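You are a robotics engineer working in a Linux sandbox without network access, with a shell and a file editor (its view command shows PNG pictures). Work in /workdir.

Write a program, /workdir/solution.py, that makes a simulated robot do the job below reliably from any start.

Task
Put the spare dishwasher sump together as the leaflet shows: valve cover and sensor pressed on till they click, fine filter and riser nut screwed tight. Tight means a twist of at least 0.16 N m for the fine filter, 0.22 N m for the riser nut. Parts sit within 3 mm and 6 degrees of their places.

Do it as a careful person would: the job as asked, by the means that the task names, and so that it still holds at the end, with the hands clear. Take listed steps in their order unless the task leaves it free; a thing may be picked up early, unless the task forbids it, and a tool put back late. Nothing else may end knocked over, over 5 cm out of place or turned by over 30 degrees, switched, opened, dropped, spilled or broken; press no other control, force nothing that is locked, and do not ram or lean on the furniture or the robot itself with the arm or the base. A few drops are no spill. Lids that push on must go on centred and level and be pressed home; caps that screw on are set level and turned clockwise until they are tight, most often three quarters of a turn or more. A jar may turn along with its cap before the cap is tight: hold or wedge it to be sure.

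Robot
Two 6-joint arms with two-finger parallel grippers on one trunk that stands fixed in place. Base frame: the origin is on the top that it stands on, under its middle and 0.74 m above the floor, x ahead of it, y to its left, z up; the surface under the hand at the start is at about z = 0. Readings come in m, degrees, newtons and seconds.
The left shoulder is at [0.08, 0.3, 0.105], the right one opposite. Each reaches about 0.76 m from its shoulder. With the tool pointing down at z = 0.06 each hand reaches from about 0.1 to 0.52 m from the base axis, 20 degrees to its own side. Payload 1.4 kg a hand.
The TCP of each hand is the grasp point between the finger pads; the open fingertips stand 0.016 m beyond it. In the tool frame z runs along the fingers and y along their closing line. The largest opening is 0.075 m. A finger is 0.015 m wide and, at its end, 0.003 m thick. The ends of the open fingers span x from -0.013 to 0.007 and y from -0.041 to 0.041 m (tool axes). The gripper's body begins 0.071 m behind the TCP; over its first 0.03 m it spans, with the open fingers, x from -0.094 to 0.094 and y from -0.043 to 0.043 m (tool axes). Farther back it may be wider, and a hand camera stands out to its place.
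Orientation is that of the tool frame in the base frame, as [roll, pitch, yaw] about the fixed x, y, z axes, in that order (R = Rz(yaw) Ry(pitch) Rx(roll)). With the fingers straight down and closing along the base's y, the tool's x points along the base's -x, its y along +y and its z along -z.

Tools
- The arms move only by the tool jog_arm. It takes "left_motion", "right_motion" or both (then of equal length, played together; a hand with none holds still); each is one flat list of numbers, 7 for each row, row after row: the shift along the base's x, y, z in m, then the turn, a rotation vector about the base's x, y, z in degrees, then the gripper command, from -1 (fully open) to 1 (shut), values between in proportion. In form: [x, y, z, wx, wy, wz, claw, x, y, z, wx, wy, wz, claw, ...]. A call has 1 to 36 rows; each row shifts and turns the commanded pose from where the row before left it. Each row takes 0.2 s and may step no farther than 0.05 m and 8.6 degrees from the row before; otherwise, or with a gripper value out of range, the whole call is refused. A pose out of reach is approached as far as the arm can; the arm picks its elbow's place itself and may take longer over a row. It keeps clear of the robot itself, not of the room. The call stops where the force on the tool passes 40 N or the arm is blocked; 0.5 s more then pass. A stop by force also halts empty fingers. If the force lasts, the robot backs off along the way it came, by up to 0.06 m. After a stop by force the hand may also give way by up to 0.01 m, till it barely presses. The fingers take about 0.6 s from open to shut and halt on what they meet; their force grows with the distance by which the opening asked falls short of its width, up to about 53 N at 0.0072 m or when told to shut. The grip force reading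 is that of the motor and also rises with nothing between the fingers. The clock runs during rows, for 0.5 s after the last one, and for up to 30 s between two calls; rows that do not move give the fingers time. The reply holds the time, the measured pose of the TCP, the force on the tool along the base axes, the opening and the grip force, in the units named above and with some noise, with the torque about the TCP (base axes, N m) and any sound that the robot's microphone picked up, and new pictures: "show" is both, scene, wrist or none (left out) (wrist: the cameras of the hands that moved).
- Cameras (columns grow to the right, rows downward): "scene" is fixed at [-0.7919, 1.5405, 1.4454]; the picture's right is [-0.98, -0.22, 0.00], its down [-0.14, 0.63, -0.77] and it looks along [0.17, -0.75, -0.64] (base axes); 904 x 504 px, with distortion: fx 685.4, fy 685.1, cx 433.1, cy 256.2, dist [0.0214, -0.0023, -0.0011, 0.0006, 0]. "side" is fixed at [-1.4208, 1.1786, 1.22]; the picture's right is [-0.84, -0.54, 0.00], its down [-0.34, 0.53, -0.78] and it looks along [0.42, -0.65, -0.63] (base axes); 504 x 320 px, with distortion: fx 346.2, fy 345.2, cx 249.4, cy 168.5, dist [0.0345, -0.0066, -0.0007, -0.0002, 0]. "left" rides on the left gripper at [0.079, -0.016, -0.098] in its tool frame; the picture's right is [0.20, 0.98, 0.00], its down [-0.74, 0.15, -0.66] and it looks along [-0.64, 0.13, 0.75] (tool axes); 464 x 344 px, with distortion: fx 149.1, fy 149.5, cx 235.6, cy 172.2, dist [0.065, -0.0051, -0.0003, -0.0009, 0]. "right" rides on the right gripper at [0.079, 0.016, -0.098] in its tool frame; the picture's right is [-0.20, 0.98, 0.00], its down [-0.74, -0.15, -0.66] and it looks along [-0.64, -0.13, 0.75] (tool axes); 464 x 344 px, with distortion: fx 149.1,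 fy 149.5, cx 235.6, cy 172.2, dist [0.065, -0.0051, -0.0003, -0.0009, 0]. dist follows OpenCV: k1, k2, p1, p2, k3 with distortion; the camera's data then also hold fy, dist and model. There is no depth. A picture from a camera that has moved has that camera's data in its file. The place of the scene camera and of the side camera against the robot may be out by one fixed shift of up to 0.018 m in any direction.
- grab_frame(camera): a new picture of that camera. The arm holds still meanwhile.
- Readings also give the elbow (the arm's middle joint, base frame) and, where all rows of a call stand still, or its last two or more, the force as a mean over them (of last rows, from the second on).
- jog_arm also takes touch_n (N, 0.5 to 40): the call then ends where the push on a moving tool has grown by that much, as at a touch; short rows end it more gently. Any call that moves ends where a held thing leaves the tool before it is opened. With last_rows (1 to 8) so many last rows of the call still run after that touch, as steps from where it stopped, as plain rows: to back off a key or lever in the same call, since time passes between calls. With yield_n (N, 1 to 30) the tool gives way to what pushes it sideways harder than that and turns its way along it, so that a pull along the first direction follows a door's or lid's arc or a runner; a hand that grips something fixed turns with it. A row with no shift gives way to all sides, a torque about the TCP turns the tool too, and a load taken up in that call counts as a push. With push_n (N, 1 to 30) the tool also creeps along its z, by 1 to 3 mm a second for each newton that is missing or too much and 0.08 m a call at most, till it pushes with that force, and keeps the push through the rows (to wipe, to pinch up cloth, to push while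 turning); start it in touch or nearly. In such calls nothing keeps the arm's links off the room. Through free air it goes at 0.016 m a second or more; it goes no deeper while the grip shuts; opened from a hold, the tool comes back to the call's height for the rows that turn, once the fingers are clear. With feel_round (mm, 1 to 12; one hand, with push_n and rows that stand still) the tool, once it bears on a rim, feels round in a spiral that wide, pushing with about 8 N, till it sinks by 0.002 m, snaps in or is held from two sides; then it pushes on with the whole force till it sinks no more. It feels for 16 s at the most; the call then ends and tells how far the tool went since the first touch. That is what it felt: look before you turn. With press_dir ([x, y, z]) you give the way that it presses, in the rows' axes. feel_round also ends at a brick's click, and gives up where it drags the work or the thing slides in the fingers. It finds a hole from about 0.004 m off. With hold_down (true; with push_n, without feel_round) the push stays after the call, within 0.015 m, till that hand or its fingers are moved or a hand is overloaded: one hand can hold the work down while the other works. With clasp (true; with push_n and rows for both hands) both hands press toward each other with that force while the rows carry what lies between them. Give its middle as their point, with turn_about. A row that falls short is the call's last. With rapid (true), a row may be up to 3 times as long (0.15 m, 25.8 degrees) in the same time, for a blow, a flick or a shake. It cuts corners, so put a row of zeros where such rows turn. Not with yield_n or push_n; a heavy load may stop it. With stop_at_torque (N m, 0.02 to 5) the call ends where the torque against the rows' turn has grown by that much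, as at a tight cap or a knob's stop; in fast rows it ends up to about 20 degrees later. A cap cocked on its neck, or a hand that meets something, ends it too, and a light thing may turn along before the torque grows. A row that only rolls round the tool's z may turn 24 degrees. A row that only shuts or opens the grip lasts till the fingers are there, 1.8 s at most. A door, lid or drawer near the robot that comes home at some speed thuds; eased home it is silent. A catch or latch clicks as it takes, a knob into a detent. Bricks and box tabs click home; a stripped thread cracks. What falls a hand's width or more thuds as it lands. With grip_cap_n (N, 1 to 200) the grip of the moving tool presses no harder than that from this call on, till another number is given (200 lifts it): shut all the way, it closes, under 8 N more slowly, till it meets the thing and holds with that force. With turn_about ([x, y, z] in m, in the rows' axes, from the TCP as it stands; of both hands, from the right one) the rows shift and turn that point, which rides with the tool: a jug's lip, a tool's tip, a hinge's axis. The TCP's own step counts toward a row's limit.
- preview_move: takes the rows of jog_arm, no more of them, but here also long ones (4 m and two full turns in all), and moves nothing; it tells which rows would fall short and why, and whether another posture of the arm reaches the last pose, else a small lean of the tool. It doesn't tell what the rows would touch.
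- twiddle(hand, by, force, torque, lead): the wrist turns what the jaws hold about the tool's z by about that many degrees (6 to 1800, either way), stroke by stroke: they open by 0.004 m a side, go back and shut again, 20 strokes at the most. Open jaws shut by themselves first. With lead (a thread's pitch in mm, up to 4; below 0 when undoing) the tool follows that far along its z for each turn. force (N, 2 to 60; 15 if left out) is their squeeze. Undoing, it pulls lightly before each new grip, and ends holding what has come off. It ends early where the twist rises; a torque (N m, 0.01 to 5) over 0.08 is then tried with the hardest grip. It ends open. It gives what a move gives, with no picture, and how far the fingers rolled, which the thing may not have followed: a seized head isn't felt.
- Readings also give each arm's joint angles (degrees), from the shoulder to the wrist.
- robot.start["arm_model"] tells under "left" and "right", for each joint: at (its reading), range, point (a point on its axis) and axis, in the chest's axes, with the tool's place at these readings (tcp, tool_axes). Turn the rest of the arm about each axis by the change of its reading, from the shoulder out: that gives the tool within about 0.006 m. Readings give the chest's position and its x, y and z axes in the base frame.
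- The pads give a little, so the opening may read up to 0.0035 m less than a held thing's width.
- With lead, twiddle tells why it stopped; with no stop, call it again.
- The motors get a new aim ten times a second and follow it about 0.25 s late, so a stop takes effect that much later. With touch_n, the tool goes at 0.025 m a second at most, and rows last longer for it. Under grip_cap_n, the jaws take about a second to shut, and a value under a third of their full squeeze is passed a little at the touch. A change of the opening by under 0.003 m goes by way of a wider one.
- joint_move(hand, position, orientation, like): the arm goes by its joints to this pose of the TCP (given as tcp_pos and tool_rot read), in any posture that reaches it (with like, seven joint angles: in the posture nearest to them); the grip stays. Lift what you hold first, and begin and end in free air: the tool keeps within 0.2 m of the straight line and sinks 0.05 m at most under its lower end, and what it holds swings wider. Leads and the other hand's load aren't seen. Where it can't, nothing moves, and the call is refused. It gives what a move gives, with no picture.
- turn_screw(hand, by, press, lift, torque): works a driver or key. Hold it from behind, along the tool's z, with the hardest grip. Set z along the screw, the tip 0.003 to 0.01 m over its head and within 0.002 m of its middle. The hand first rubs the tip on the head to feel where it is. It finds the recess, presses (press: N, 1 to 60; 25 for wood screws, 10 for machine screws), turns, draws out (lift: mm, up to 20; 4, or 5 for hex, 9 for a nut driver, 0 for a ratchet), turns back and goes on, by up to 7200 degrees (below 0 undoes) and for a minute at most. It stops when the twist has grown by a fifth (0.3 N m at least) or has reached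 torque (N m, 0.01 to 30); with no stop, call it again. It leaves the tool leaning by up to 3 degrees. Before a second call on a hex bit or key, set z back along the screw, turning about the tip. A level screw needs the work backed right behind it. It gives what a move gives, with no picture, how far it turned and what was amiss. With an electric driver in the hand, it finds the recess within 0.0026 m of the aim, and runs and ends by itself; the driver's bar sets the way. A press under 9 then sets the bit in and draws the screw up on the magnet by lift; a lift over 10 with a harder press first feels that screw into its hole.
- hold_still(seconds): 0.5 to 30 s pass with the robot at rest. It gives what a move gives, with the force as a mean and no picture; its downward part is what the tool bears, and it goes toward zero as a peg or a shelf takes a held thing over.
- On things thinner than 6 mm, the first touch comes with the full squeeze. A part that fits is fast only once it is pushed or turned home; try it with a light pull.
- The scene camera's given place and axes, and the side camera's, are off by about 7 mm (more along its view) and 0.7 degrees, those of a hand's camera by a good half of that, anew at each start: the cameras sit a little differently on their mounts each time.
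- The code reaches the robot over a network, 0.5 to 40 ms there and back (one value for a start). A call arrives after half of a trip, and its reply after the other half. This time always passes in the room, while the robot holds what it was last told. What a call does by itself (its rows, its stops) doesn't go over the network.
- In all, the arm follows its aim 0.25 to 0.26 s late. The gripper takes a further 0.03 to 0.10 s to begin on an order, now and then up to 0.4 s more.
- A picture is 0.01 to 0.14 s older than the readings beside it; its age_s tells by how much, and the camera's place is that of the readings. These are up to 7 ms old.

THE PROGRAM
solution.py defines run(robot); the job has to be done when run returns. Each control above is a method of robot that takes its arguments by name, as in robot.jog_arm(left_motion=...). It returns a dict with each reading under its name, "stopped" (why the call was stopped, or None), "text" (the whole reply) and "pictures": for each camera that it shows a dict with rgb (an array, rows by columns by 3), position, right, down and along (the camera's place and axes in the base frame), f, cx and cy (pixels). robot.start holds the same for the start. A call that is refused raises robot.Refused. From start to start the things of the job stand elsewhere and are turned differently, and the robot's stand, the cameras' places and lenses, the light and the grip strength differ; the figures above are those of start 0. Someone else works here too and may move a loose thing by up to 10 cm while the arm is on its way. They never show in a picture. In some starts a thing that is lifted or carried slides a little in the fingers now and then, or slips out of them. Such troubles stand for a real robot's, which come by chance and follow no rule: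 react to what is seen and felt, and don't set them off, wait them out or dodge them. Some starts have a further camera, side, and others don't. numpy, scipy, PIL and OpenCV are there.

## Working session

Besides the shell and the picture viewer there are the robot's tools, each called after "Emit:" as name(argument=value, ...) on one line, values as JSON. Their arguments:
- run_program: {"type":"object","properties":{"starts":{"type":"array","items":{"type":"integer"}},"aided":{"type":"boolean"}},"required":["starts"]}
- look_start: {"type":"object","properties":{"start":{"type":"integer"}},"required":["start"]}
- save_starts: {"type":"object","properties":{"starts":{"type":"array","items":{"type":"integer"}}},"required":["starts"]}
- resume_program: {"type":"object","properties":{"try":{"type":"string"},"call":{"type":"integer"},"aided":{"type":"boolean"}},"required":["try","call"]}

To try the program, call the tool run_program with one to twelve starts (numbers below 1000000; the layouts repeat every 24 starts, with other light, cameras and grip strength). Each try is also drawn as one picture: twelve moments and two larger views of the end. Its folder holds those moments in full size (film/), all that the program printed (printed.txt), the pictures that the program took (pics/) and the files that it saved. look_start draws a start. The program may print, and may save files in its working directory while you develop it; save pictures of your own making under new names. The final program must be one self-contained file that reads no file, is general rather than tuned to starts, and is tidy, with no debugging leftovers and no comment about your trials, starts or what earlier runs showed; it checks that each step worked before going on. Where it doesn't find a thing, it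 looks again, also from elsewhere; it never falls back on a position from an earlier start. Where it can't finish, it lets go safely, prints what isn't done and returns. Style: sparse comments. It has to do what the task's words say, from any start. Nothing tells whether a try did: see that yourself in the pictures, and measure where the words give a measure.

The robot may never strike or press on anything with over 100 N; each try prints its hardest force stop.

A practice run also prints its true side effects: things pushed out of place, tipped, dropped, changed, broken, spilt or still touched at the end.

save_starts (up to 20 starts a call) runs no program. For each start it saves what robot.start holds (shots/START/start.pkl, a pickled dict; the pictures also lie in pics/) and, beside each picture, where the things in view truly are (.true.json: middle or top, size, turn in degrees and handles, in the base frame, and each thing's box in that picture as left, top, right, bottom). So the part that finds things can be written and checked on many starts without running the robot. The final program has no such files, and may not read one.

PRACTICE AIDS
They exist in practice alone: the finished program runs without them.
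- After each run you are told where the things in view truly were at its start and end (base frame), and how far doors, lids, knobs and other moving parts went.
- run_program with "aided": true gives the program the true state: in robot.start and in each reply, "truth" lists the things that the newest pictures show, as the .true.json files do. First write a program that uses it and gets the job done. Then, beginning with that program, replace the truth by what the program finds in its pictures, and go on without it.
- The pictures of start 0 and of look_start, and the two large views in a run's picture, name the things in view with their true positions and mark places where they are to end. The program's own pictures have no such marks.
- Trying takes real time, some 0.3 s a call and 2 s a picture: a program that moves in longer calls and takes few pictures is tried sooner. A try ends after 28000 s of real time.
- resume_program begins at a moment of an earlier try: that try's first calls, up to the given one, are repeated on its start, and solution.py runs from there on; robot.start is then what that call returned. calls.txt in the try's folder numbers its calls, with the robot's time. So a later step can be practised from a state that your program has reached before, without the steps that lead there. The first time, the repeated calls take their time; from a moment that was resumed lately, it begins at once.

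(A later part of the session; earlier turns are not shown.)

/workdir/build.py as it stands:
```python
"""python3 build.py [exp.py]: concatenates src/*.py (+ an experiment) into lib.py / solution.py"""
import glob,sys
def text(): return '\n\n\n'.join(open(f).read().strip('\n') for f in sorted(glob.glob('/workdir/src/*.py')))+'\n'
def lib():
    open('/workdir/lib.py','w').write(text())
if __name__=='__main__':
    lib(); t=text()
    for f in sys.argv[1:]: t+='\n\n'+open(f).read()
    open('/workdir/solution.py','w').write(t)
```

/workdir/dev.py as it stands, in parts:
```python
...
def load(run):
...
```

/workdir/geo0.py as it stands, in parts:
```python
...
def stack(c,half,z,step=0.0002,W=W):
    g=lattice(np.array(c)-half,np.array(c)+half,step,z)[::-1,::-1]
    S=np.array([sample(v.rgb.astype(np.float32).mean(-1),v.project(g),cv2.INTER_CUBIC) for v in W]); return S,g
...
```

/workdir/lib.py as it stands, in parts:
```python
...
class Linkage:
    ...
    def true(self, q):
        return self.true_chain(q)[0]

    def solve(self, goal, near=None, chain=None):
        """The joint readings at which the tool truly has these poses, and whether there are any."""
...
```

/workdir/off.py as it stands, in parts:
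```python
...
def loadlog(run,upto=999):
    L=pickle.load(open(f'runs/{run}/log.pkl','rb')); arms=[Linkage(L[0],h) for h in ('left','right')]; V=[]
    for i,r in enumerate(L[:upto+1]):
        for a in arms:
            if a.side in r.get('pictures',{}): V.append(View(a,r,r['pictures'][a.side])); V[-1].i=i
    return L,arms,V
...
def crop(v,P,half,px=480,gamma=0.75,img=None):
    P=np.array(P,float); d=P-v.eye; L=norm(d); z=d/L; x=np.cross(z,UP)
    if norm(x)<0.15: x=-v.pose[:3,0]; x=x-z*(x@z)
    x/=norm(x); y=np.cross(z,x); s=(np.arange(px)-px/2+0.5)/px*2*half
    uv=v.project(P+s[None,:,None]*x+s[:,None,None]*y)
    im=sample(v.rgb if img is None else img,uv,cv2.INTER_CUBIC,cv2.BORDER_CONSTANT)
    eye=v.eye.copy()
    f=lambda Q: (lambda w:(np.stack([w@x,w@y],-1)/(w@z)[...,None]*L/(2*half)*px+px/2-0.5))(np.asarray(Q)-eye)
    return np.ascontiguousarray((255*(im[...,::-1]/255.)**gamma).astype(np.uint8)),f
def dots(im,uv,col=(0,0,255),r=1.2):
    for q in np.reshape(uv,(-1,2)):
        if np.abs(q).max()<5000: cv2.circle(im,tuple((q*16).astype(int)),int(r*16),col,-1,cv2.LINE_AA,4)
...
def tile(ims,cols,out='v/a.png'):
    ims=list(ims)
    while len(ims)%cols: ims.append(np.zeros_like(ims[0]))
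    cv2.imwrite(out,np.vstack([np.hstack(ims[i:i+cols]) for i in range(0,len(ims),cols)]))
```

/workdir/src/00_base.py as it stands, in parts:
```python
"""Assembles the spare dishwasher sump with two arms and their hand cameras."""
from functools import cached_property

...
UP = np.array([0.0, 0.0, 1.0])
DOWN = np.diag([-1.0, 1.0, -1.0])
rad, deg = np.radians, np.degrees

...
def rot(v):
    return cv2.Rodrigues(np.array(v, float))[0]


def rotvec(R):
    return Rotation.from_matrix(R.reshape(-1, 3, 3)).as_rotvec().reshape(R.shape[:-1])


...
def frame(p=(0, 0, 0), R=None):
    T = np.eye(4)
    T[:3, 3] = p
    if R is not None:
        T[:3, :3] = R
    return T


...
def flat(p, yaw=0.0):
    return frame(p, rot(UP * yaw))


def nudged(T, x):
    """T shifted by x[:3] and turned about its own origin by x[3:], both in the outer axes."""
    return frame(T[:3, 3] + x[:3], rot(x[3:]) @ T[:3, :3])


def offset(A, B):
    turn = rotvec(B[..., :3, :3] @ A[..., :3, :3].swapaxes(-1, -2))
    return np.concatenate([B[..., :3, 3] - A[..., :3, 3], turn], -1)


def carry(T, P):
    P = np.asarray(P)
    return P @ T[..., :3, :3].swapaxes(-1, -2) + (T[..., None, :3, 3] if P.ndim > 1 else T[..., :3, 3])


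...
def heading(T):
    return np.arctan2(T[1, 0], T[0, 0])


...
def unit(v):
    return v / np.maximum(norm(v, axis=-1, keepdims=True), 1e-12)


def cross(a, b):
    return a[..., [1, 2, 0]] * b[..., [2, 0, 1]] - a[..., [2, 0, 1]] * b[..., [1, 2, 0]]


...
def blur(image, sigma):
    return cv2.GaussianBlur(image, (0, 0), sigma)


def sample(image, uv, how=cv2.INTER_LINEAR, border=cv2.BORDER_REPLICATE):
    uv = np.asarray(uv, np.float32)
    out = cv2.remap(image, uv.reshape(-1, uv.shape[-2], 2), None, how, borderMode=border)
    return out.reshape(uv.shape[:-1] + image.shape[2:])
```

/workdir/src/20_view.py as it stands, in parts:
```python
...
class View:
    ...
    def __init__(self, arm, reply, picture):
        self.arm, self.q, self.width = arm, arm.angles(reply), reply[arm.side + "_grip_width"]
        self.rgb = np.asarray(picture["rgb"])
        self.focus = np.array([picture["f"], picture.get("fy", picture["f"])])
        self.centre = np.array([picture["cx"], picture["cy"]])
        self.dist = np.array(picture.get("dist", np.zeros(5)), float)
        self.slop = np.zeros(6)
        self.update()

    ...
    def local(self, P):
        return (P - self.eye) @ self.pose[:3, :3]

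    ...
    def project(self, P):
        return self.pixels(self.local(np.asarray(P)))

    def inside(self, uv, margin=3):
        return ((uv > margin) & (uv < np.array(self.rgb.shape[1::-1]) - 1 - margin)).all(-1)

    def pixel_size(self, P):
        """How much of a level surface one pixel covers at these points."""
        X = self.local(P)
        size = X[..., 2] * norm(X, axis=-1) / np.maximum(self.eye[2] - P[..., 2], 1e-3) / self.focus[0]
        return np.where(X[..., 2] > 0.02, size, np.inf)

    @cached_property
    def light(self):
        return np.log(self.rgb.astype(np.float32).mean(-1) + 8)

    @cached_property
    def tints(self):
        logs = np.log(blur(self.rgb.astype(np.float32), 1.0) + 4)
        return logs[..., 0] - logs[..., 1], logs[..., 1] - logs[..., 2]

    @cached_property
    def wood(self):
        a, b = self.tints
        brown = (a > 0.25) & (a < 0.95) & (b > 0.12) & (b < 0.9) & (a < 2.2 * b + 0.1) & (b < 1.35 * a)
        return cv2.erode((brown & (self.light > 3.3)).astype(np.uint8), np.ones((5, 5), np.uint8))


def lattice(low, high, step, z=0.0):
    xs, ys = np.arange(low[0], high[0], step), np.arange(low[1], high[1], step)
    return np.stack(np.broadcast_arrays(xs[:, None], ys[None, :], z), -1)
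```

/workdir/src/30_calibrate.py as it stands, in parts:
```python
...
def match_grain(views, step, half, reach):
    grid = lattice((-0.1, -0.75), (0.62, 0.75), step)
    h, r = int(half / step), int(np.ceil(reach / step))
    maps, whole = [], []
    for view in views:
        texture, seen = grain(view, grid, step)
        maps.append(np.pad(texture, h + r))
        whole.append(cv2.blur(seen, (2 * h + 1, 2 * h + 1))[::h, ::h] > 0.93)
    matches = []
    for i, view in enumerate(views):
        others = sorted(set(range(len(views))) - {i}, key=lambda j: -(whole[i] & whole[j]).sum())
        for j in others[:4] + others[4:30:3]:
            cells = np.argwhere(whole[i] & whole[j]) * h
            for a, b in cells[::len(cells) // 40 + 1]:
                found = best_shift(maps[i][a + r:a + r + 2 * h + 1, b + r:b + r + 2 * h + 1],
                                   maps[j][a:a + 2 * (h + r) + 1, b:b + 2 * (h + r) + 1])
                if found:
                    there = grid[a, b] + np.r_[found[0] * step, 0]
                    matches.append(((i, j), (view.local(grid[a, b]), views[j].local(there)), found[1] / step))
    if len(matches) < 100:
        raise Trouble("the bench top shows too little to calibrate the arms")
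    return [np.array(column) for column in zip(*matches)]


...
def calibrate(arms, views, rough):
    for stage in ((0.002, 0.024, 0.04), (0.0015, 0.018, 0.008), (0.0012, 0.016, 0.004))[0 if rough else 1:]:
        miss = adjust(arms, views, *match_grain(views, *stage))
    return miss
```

View /workdir/v/a.png

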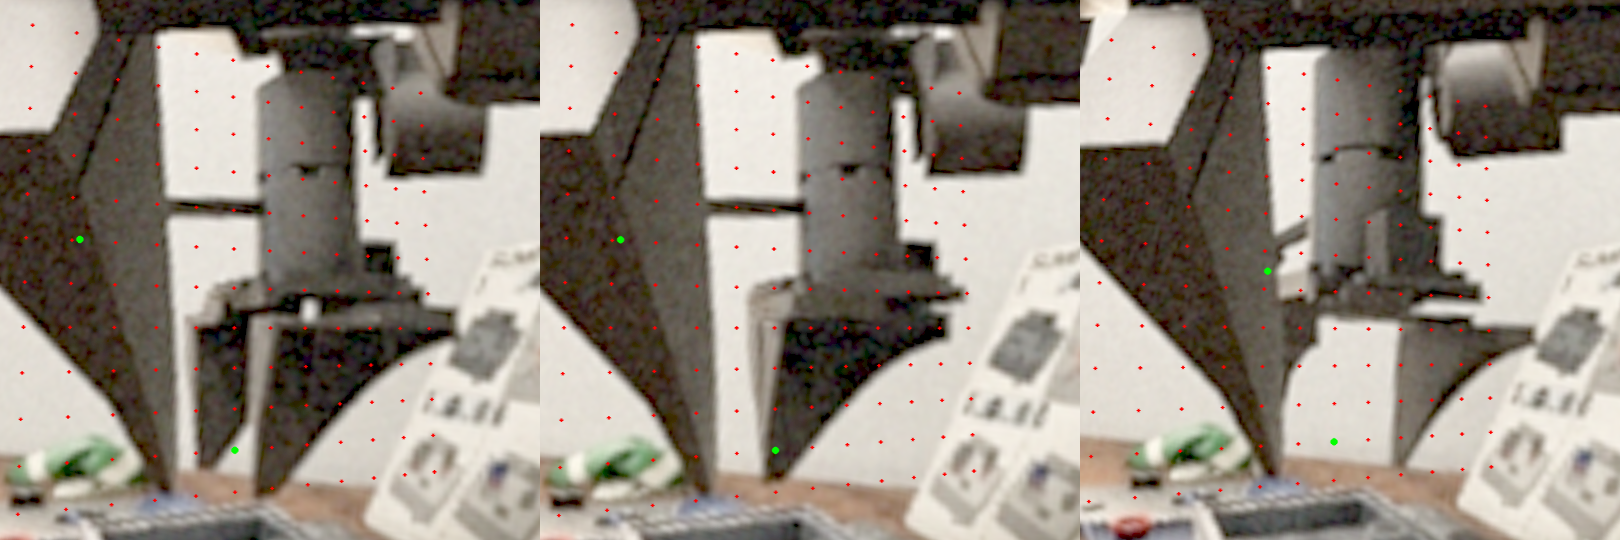

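```bash
cd /workdir
cat > src/15_shapes.py <<'EOF'
class Solid:
    """A box, or an upright drum, between these bounds (mm) of a frame."""

    def __init__(self, xs, ys, zs, drum=False, pose=np.eye(4)):
        bounds = np.array([xs, ys, zs], float) / 1000
        self.pose, self.half, self.drum = pose @ frame(bounds.mean(1)), np.ptp(bounds, axis=1) / 2, drum

    def at(self, pose):
        moved = copy(self)
        moved.pose = pose @ self.pose
        return moved

    def gap(self, P):
        x, y, z = np.moveaxis(np.abs((P - self.pose[:3, 3]) @ self.pose[:3, :3]), -1, 0)
        x, y = (np.hypot(x, y) - self.half[0],) * 2 if self.drum else (x - self.half[0], y - self.half[1])
        z = z - self.half[2]
        outside = np.maximum(x, 0) ** 2 + np.maximum(z, 0) ** 2 + (0 if self.drum else np.maximum(y, 0) ** 2)
        return np.sqrt(outside) + np.minimum(np.maximum(np.maximum(x, y), z), 0)


def drum(radius, zs, x=0, y=0):
    return Solid((x - radius, x + radius), (y - radius, y + radius), zs, True)


def fence(outer, inner, zs):
    (a, b), (c, d) = outer, inner
    return [Solid(xs, ys, zs) for xs, ys in (((c, a), (-b, b)), ((-a, -c), (-b, b)),
                                             ((-a, a), (d, b)), ((-a, a), (-b, -d)))]


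def gap(solids, P):
    return reduce(np.minimum, (solid.gap(P) for solid in solids), np.full(P.shape[:-1], 1.0))


# An edge is a row: point, direction, and the colour that grows to its left as seen (zeros for any change).
BRIGHT, ANY = np.full(3, 1 / 3), np.zeros(3)


def edges_along(corners, spacing, colour=BRIGHT):
    rows = []
    for a, b in zip(np.array(corners[:-1], float), np.array(corners[1:], float)):
        for t in np.linspace(0.12, 0.88, int(norm(b - a) / spacing) + 2):
            rows.append(np.r_[(a + t * (b - a)) / 1000, unit(b - a), colour])
    return np.array(rows)


def circle(radius, z, colour, x=0, y=0):
    n = int(10 + 1.2 * radius)
    c, s = np.cos(np.arange(n) * 2 * np.pi / n), np.sin(np.arange(n) * 2 * np.pi / n)
    return np.c_[(radius * np.c_[c, s, 0 * c] + [x, y, z]) / 1000, -s, c, 0 * c, np.tile(colour, (n, 1))]


def oblong(a, b, z, colour, x=0, y=0, spacing=12):
    turn = [(1, -1), (1, 1), (-1, 1), (-1, -1), (1, -1)]
    return edges_along([(x + i * a, y + j * b, z) for i, j in turn], spacing, colour)


class Shape:
    """What a thing fills and which edges it shows, in its own frame."""

    def __init__(self, solids, lines=()):
        self.solids = solids
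        self.lines = np.vstack([np.zeros((0, 9)), *lines])

    def outline(self, eye):
        return self.lines[:0]

    def edges(self, eye):
        rows = self.lines
        steps = np.geomspace(0.002, 0.07, 16)[:, None, None] * unit(eye - rows[:, :3])
        hidden = gap(self.solids, rows[:, :3] + steps).min(0, initial=1) < -0.0004
        return np.vstack([rows[~hidden], self.outline(eye)])


WELL, RISER, SEAT, SOCKET = (0, 42), (20, -48), (-28, -12), (-30, -58)
SUMP = Shape(
    [Solid((-62, 62), (-92, 92), (0, 39.5)), *fence((62, 92), (54, 82), (0, 61.5)),
     *fence((62, 92), (58, 88), (0, 65.7)), Solid((62, 120), (-55, 65), (0, 56)), Solid((-88, -62), (-64, -36), (0, 36)),
     drum(10, (0, 81), *RISER), drum(17, (0, 52.3), *RISER), drum(11, (0, 49.3), *SEAT), drum(8.4, (0, 47.3), *SOCKET)],
    [circle(26.8, 39.7, -BRIGHT, *WELL), circle(8.9, 49.3, -BRIGHT, *SEAT), circle(11, 49.3, BRIGHT, *SEAT),
     circle(5.45, 47.3, -BRIGHT, *SOCKET), circle(8.4, 47.3, BRIGHT, *SOCKET), circle(7.3, 81.2, -BRIGHT, *RISER),
     oblong(62, 92, 65.8, BRIGHT), oblong(58.2, 88.1, 65.8, -BRIGHT), oblong(54, 82.1, 61.6, -BRIGHT)])


def finger_edges(sign):
    """The outline of the open fingers, in the tool's frame."""
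    lines = [[(-20, 60.8, -71.1), (5.7, 60.8, -71.2), (5.7, 60.6, -50.4), (5.7, 44.8, -13.2), (5.7, 39.7, 15)],
             [(-11.6, 38.4, 11), (-29.2, 38.4, -13), (-46.1, 38.4, -38)],
             [(5.5, -39.9, 15), (5.5, -45.1, -13.6), (5.5, -62.7, -55.7), (5.5, -62.7, -63.4), (-20, -62.7, -63.4)],
             [(-41.2, -38.4, -38), (-29.6, -38.4, -13), (-16.4, -38.4, 11)]]
    return Shape([], [edges_along(np.array(line) * [1, sign, 1], 4, sign * BRIGHT) for line in lines])


# A finger's cuts from the tip up (mm): place along the tool, its back edge, its thickness.
FINGER = np.array([(16, -6, 2.5), (8, -11, 4), (0, -17, 5.5), (-13, -29, 8), (-25, -38, 13), (-38, -48, 19),
                   (-50, -66, 25), (-58, -90, 26), (-72, -90, 26)]) / 1000


def finger_cut(cut, width, way, count=2):
    z, back, thick = cut
    return [(x, way * (width / 2 + y), z) for x in np.linspace(back, 0.006, count) for y in (0, thick)]
EOF
cat > src/35_fit.py <<'EOF'
def trace(view, rows, reach):
    """Where these edges really lie in the picture, their normals there, and how clear they are."""
    uv = view.project(rows[:, :3])
    along = unit(view.project(rows[:, :3] + 1e-4 * rows[:, 3:6]) - uv)
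    normal = along[:, ::-1] * [1, -1]
    steps = np.arange(-reach - 0.5, reach + 0.51, 0.5)
    profile = np.mean([sample(view.colours, (uv + a * along)[:, None] + steps[:, None] * normal[:, None],
                              cv2.INTER_CUBIC) for a in (-0.8, 0, 0.8)], 0)
    change = profile[:, 2:] - profile[:, :-2]
    slope = np.where(rows[:, 6:].any(1)[:, None], np.einsum("nsc,nc->ns", change, rows[:, 6:]),
                     norm(change, axis=-1) / 1.7)
    peak = np.clip((slope * np.exp(-0.5 * (steps[1:-1] / reach) ** 2)).argmax(1), 1, len(steps) - 4)
    a, b, c = (slope[np.arange(len(rows)), peak + k] for k in (-1, 0, 1))
    shift = 0.25 * (a - c) / np.minimum(a - 2 * b + c, -1e-6)
    clear = np.clip(b / (profile.mean((1, 2)) + 20) / 0.1, 0, 1) ** 2 * (np.abs(shift) < 0.6)
    return uv + (steps[peak + 1] + np.clip(shift, -0.6, 0.6))[:, None] * normal, normal, clear


def visible_edges(shape, pose, view, screens):
    rows = shape.edges(carry(inv(pose), view.eye))
    seen = np.c_[carry(pose, rows[:, :3]), rows[:, 3:6] @ pose[:3, :3].T, rows[:, 6:]]
    keep = view.shows(seen[:, :3], screens)
    return rows[keep, :3], seen[keep]


def fit(shape, pose, views, spread, reaches=(4, 2.5, 1.5), screens=(), axes=np.eye(3)):
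    """The pose near this one at which the shape's edges meet the pictures', and the share of them that do."""
    basis, x, start, share = np.kron(np.eye(2), axes) * spread, np.zeros(6), pose, 0.0
    for reach in reaches:
        marks = [(view, P, *trace(view, rows, reach)) for view in views
                 for P, rows in [visible_edges(shape, pose, view, screens)] if len(P)]
        if sum(len(mark[1]) for mark in marks) < 8:
            return pose, 0.0
        clear = np.concatenate([mark[-1] for mark in marks])
        for softness in (reach / 2, reach / 4, reach / 4):
            miss, J = [], []
            for view, P, target, normal, _ in marks:
                P = carry(pose, P)
                uv = view.project(P)
                slope = ((view.project(P + 1e-5 * np.eye(3)[:, None]) - uv) * normal).sum(-1).T / 1e-5
                miss.append(((uv - target) * normal).sum(1))
                J.append(np.c_[slope, cross(P - pose[:3, 3], slope)] @ basis)
            miss, J = np.concatenate(miss), np.vstack(J)
            weighted = J.T * clear / (softness ** 2 + miss ** 2) / 2
            x -= np.linalg.solve(weighted @ J + np.eye(6), weighted @ miss + x)
            pose = nudged(start, basis @ x)
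        share = np.mean((clear > 0.3) & (np.abs(miss) < 0.8))
    return pose, share


def top_view(views, grid, image=lambda view: view.colours):
    """The median of what the views show at these points, and how many show each."""
    layers = []
    for view in views:
        uv = view.project(grid)
        seen = sample(view.open, uv, cv2.INTER_NEAREST, cv2.BORDER_CONSTANT) & (view.pixel_size(grid) < 0.004)
        if seen.any():
            layer = sample(image(view), uv).reshape(grid.shape[:2] + (-1,))
            layers.append(np.where(seen[..., None], layer, np.float32(np.inf)))
    layers = np.sort(layers, axis=0)
    count = np.isfinite(layers[..., :1]).sum(0)
    middle = np.take_along_axis(layers, np.stack([np.maximum(count - 1, 0) // 2, count // 2]), 0).mean(0)
    return np.where(count > 0, middle, 0), count[..., 0]


def search(shape, views, height=0.0, step=0.002):
    """The level pose at which the shape's edges stand out most in the top views."""
    levels, scores = np.round(shape.lines[:, 2] / 0.008), 0
    r = int(norm(shape.lines[:, :2], axis=1).max() / step) + 3
    yaws = rad(np.arange(0, 360, 3))
    for level in np.unique(levels):
        rows = shape.lines[levels == level]
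        grid = lattice(*BENCH, step, height + rows[:, 2].mean())
        layer = np.log(top_view(views, grid)[0] @ BRIGHT + 20).astype(np.float32)
        slopes = np.dstack([np.tanh(g / 0.1) for g in np.gradient(blur(layer, 0.8))])
        slopes, found = np.pad(slopes, ((r, r), (r, r), (0, 0))), np.zeros((len(yaws),) + layer.shape, np.float32)
        for total, yaw in zip(found, yaws):
            R = rot(UP * yaw)
            places = np.round(rows[:, :3] @ R.T / step).astype(int) + r
            lefts = cross(UP, rows[:, 3:6] @ R.T) * rows[:, 6:].sum(1, keepdims=True)
            kernel = np.zeros((2 * r + 1, 2 * r + 1, 2), np.float32)
            np.add.at(kernel, (places[:, 0], places[:, 1]), lefts[:, :2])
            total += cv2.matchTemplate(slopes, kernel, cv2.TM_CCORR)
        scores = scores + found
    k, i, j = np.unravel_index(scores.argmax(), scores.shape)
    return flat((*grid[i, j, :2], height), yaws[k])


def seat_camera(arm, views):
    """Finds how the camera sits against the fingers, which alone stay sharp in the mean of its pictures."""
    own = [view for view in views if view.arm is arm and view.width > 0.074]
    mean = copy(own[0])
    mean.colours = np.mean([view.colours for view in own], 0)
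    mean.open = np.ones_like(mean.open)
    shape, best = finger_edges(arm.sign), (None, -1)
    for shift in product((-0.005, 0, 0.005), repeat=3):
        best = max(best, fit(shape, mean.hand @ frame(shift), [mean], np.repeat([0.01, 0.008], 3), (8, 5, 3, 2, 1.5)),
                   key=lambda found: found[1])
        if best[1] > 0.9:
            break
    return offset(arm.seat, inv(best[0]) @ mean.pose), best[1]
EOF
python3 - <<'EOF'
s=open('/workdir/src/20_view.py').read()
s=s.replace('''        self.rgb = np.asarray(picture["rgb"])
''','''        self.colours = np.asarray(picture["rgb"], np.float32)
''').replace('self.rgb.shape[1::-1]','self.colours.shape[1::-1]').replace('self.rgb.astype(np.float32)','self.colours')
s=s.replace('''    def inside(self, uv, margin=3):
        return ((uv > margin) & (uv < np.array(self.colours.shape[1::-1]) - 1 - margin)).all(-1)
''','''    def shows(self, P, screens=()):
        """Which of these points neither the hand nor these solids hide."""
        uv = self.project(P)
        seen = sample(self.open, uv[None], cv2.INTER_NEAREST, cv2.BORDER_CONSTANT)[0] if len(P) else np.zeros(0)
        steps = np.geomspace(0.003, 0.09, 16)[:, None, None] * unit(self.eye - P)
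        return (seen > 0) & (self.local(P)[:, 2] > 0.02) & (gap(screens, P + steps).min(0) > 0)
''')
s=s.replace('''    @cached_property
    def light(self):''','''    @cached_property
    def open(self):
        """The pixels that the hand itself leaves free."""
        free = np.zeros(self.colours.shape[:2], np.uint8)
        free[3:-3, 3:-3] = 1
        hulls = [finger_cut(a, self.width, way) + finger_cut(b, self.width, way)
                 for a, b in zip(FINGER, FINGER[1:]) for way in (-1, 1)]
        for hull in hulls + [list(product((-0.09, 0.008), (-0.06, 0.06), (-0.063, -0.14)))]:
            uv = np.clip(self.project(carry(self.hand, hull)), -500, 1000)
            cv2.fillConvexPoly(free, cv2.convexHull(uv.round().astype(np.int32)), 0)
        return cv2.erode(free, np.ones((3, 3), np.uint8))

    @cached_property
    def light(self):''')
open('/workdir/src/20_view.py','w').write(s)
s=open('/workdir/src/00_base.py').read()
s=s.replace('from functools import cached_property','from copy import copy\nfrom functools import cached_property, reduce\nfrom itertools import product').replace('rad, deg =','BENCH = (-0.04, -0.72), (0.58, 0.72)\nrad, deg =')
open('/workdir/src/00_base.py','w').write(s)
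s=open('/workdir/src/30_calibrate.py').read().replace('lattice((-0.1, -0.75), (0.62, 0.75), step)','lattice(*BENCH, step)')
open('/workdir/src/30_calibrate.py','w').write(s)
s=open('/workdir/off.py').read().replace('v.rgb if img is None else img,uv,cv2.INTER_CUBIC,cv2.BORDER_CONSTANT)','v.colours if img is None else img,uv,cv2.INTER_CUBIC,cv2.BORDER_CONSTANT).clip(0,255)')
open('/workdir/off.py','w').write(s)
EOF
python3 -c "
from off import *
for run in ('006_start0','006_start1','006_start2','006_start3','006_start5','006_start7'):
    L,arms,V=loadlog(run,14); t=time.time(); m=[seat_camera(a,V) for a in arms]; t1=time.time(); calibrate(arms,V,True)
    for a,(x,s) in zip(arms,m): print(a.side[0],round(s,2),'outline',(1000*x[:3]).round(1),deg(x[3:]).round(2),'wood',(1000*a.errors[15:18]).round(1),deg(a.errors[18:]).round(2))
    t2=time.time(); T=search(SUMP,V); t3=time.time(); T2,s=fit(SUMP,T,V,[0.005,0.005,0.001,0.003,0.003,0.05])
    print(run,T[:3,3],deg(heading(T)).round(1),T2[:3,3],deg(rotvec(T2[:3,:3])),s,np.round([t1-t,t2-t1,t3-t2,time.time()-t3],1),[(t['centre'],t['yaw']) for t in json.load(open(f'shots/{run[9:]}/pics/000_left.true.json'))['things'] if 'sump unit' in t['name']])
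"
```

```text
l 0.37 outline [6.2 2.4 0.5] [ 0.34  0.15 -0.19] wood [ 7.2  4.5 -1.6] [ 0.28  0.15 -0.07]
r 0.38 outline [  6.    7.2 -11. ] [ 0.03 -0.02  0.06] wood [-2.   0.7 -6. ] [-0.06 -0.55  0.02]
006_start0 [0.304 0.156 0.   ] -3.0 [0.3022 0.1574 0.0002] [-0.0424  0.022  -1.3374] 0.9016741961201169 [ 0.3  8.5 11.7  0.2] [([0.319, 0.159, 0.041], -91.0)]
l 0.11 outline [-6.9  3.   3.2] [-0.03  0.03  0.01] wood [-6.9 -1.8  2.5] [0.05 0.05 0.03]
r 0.26 outline [8.6 3.5 1. ] [-0.2  -0.03  0.09] wood [ 5.3  2.2 -6.2] [ 0.07  0.03 -0.01]
006_start1 [0.246 0.198 0.   ] 3.0 [ 0.2471  0.1986 -0.0003] [-0.0274  0.2275  1.9104] 0.7852001799370221 [ 0.4  8.2 12.   0.2] [([0.262, 0.201, 0.041], -87.0)]
l 0.1 outline [ 6.5 -2.3 -3.9] [ 0.02 -0.03 -0.04] wood [ 0.9  1.2 -0.9] [-0.12 -0.19 -0.04]
r 0.2 outline [ 7.2  3.8 -2.3] [-0.07 -0.06  0.05] wood [  1.3   1.9 -11.7] [ 0.1   0.13 -0.02]
006_start2 [0.262 0.162 0.   ] -3.0 [ 0.2612  0.1627 -0.0003] [ 0.0228  0.0938 -1.3038] 0.8029972752043597 [ 0.4  8.3 11.9  0.2] [([0.295, 0.152, 0.041], -95.0)]
l 0.31 outline [-1.4  7.1 -4. ] [-0.09  0.11 -0.08] wood [-3.3  7.1 -0.5] [ 0.05 -0.18 -0.11]
r 0.82 outline [ 3.5  2.1 -4.9] [0.09 0.25 0.27] wood [ 3.6  3.2 -4.5] [ 0.1  -0.   -0.01]
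006_start3 [0.284 0.156 0.   ] 3.0 [0.2838 0.1562 0.    ] [0.025  0.0733 3.9249] 0.904072150860891 [ 0.3  7.9 11.1  0.2] [([0.3, 0.156, 0.041], -87.0)]
l 0.25 outline [-2.5 -3.5 -1.4] [-0.13 -0.02 -0.02] wood [ 1.2 -1.5  1.8] [-0.15 -0.18  0.03]
r 0.16 outline [ 9.6  1.9 -7.9] [ 0.13 -0.02  0.03] wood [ 4.6 -0.3 -4.4] [ 0.3  -0.51  0.01]
006_start5 [0.274 0.166 0.   ] 6.0 [ 0.2726  0.167  -0.0001] [-0.0617  0.0258  6.9611] 0.8414905450500556 [ 0.3  8.4 11.1  0.2] [([0.313, 0.155, 0.041], -86.0)]
l 0.72 outline [-2.2  1.3 -2.6] [-0.31  0.01 -0.32] wood [-1.8  1.2 -1.7] [ 0.02 -0.36  0.01]
r 0.48 outline [5.8 6.5 2. ] [0.1  0.06 0.03] wood [-0.8  1.2  5.2] [ 0.13 -0.31 -0.03]
006_start7 [0.302 0.158 0.   ] 6.0 [0.302  0.1582 0.0002] [-0.0419  0.0294  4.6902] 0.8906042054830983 [0.3 7.5 9.9 0.2] [([0.321, 0.152, 0.041], -87.0)]
```

```bash
cd /workdir && python3 -c "
from off import *
L,arms,V=loadlog('006_start2',14); calibrate(arms,V,True); ims=[]
for a in arms:
    own=[v for v in V if v.arm is a]; m=copy(own[0]); m.colours=np.mean([v.colours for v in own],0); m.open=np.ones_like(m.open)
    P,rows=visible_edges(finger_edges(a.sign),m.hand,m,()); uv,n,c=trace(m,rows,4)
    im=cv2.resize((255*(m.colours[100:330,30:440,::-1]/255)**0.6).astype(np.uint8),None,fx=2,fy=2); f=lambda q:(q-[30,100])*2+0.5
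    dots(im,f(m.project(rows[:,:3]))); dots(im,f(m.project(rows[:,:3])+3*n),(255,0,0),0.8); ims.append(im)
T=flat((0.2612,0.1627,0),rad(-1.3))
for v in (V[0],V[2],V[10],V[20]):
    im,g=crop(v,T[:3,3]+[0,0,0.05],0.15,410); dots(im,g(visible_edges(SUMP,T,v,())[1][:,:3]),r=1); ims.append(im)
cv2.imwrite('v/a.png',np.vstack([np.hstack(ims[:2]),np.hstack(ims[2:])]))
"
```

```text
(no output)
```

View /workdir/v/a.png

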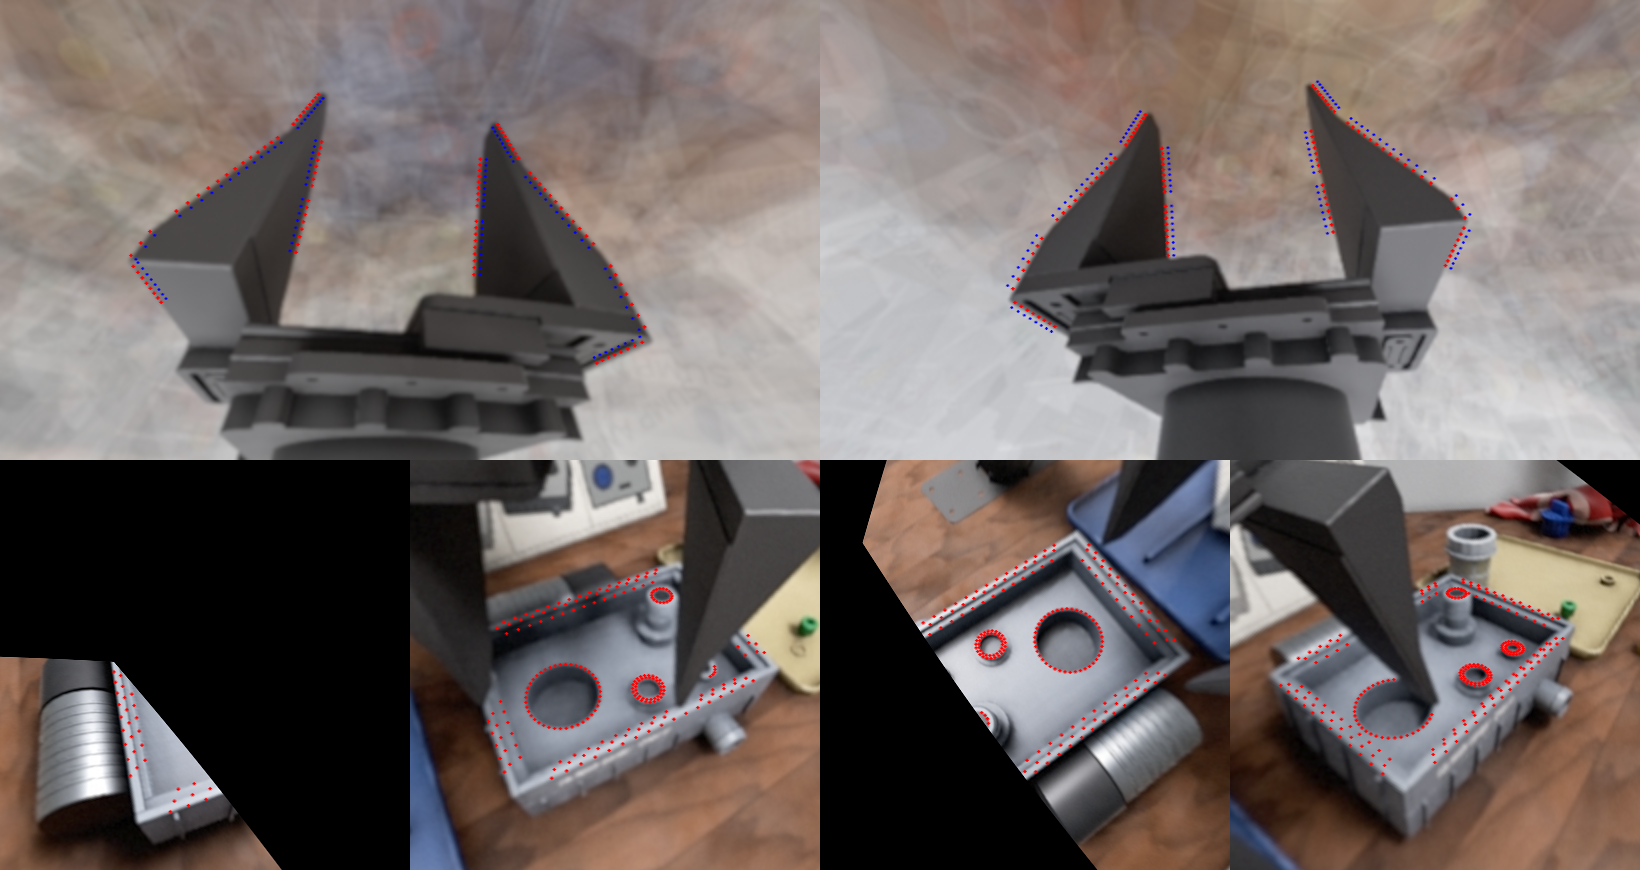

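```bash
cd /workdir && sed -i 's/4, sign \* BRIGHT)/4, -sign * BRIGHT)/' src/15_shapes.py && python3 -c "
from off import *
for run in ('006_start0','006_start1','006_start2','006_start3','006_start5','006_start7'):
    L,arms,V=loadlog(run,14); t=time.time(); m=[seat_camera(a,V) for a in arms]; t1=time.time(); calibrate(arms,V,True)
    for a,(x,s) in zip(arms,m): print(a.side[0],round(s,2),'outline',(1000*x[:3]).round(1),deg(x[3:]).round(2),'wood',(1000*a.errors[15:18]).round(1),deg(a.errors[18:]).round(2),'diff',(1000*(x[:3]-a.errors[15:18])).round(1),deg(x[3:]-a.errors[18:]).round(2))
"
```

```text
l 0.99 outline [ 7.3  4.4 -1.6] [0.09 0.15 0.16] wood [ 7.2  4.5 -1.6] [ 0.28  0.15 -0.07] diff [ 0. -0. -0.] [-0.18  0.    0.23]
r 1.0 outline [-1.8  0.8 -5.2] [-0.29 -0.56  0.23] wood [-2.   0.7 -6. ] [-0.06 -0.55  0.02] diff [0.2 0.1 0.8] [-0.23 -0.01  0.22]
l 0.99 outline [-6.7 -2.7  3.1] [ 0.03  0.02 -0.14] wood [-6.9 -1.8  2.5] [0.05 0.05 0.03] diff [ 0.2 -0.9  0.6] [-0.03 -0.03 -0.17]
r 1.0 outline [ 5.3  2.  -5.7] [-0.14 -0.04  0.15] wood [ 5.3  2.2 -6.2] [ 0.07  0.03 -0.01] diff [ 0.  -0.2  0.5] [-0.21 -0.07  0.17]
l 1.0 outline [ 0.9  0.7 -0.3] [-0.01 -0.24 -0.23] wood [ 0.9  1.2 -0.9] [-0.12 -0.19 -0.04] diff [-0.  -0.5  0.6] [ 0.11 -0.06 -0.19]
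r 1.0 outline [  1.5   1.8 -11.3] [-0.19  0.03  0.21] wood [  1.3   1.9 -11.7] [ 0.1   0.13 -0.02] diff [ 0.2 -0.1  0.4] [-0.29 -0.1   0.23]
l 0.99 outline [-3.3  7.7 -2. ] [-0.16 -0.14  0.34] wood [-3.3  7.1 -0.5] [ 0.05 -0.18 -0.11] diff [-0.   0.6 -1.5] [-0.21  0.05  0.44]
r 1.0 outline [ 3.7  3.  -4.1] [-0.01 -0.13  0.06] wood [ 3.6  3.2 -4.5] [ 0.1  -0.   -0.01] diff [ 0.1 -0.2  0.4] [-0.11 -0.13  0.07]
l 1.0 outline [ 0.9 -1.9  1.6] [-0.23 -0.22 -0.04] wood [ 1.2 -1.5  1.8] [-0.15 -0.18  0.03] diff [-0.4 -0.3 -0.2] [-0.08 -0.04 -0.07]
r 1.0 outline [ 4.9 -0.6 -4.1] [-0.04 -0.45  0.05] wood [ 4.6 -0.3 -4.4] [ 0.3  -0.51  0.01] diff [ 0.3 -0.4  0.3] [-0.34  0.06  0.05]
l 1.0 outline [-2.4  0.6 -0.7] [ 0.11 -0.37 -0.21] wood [-1.8  1.2 -1.7] [ 0.02 -0.36  0.01] diff [-0.5 -0.6  1. ] [ 0.08 -0.01 -0.22]
r 1.0 outline [-0.7  0.7  6. ] [ 0.14 -0.42 -0.12] wood [-0.8  1.2  5.2] [ 0.13 -0.31 -0.03] diff [ 0.1 -0.5  0.8] [ 0.   -0.11 -0.09]
```

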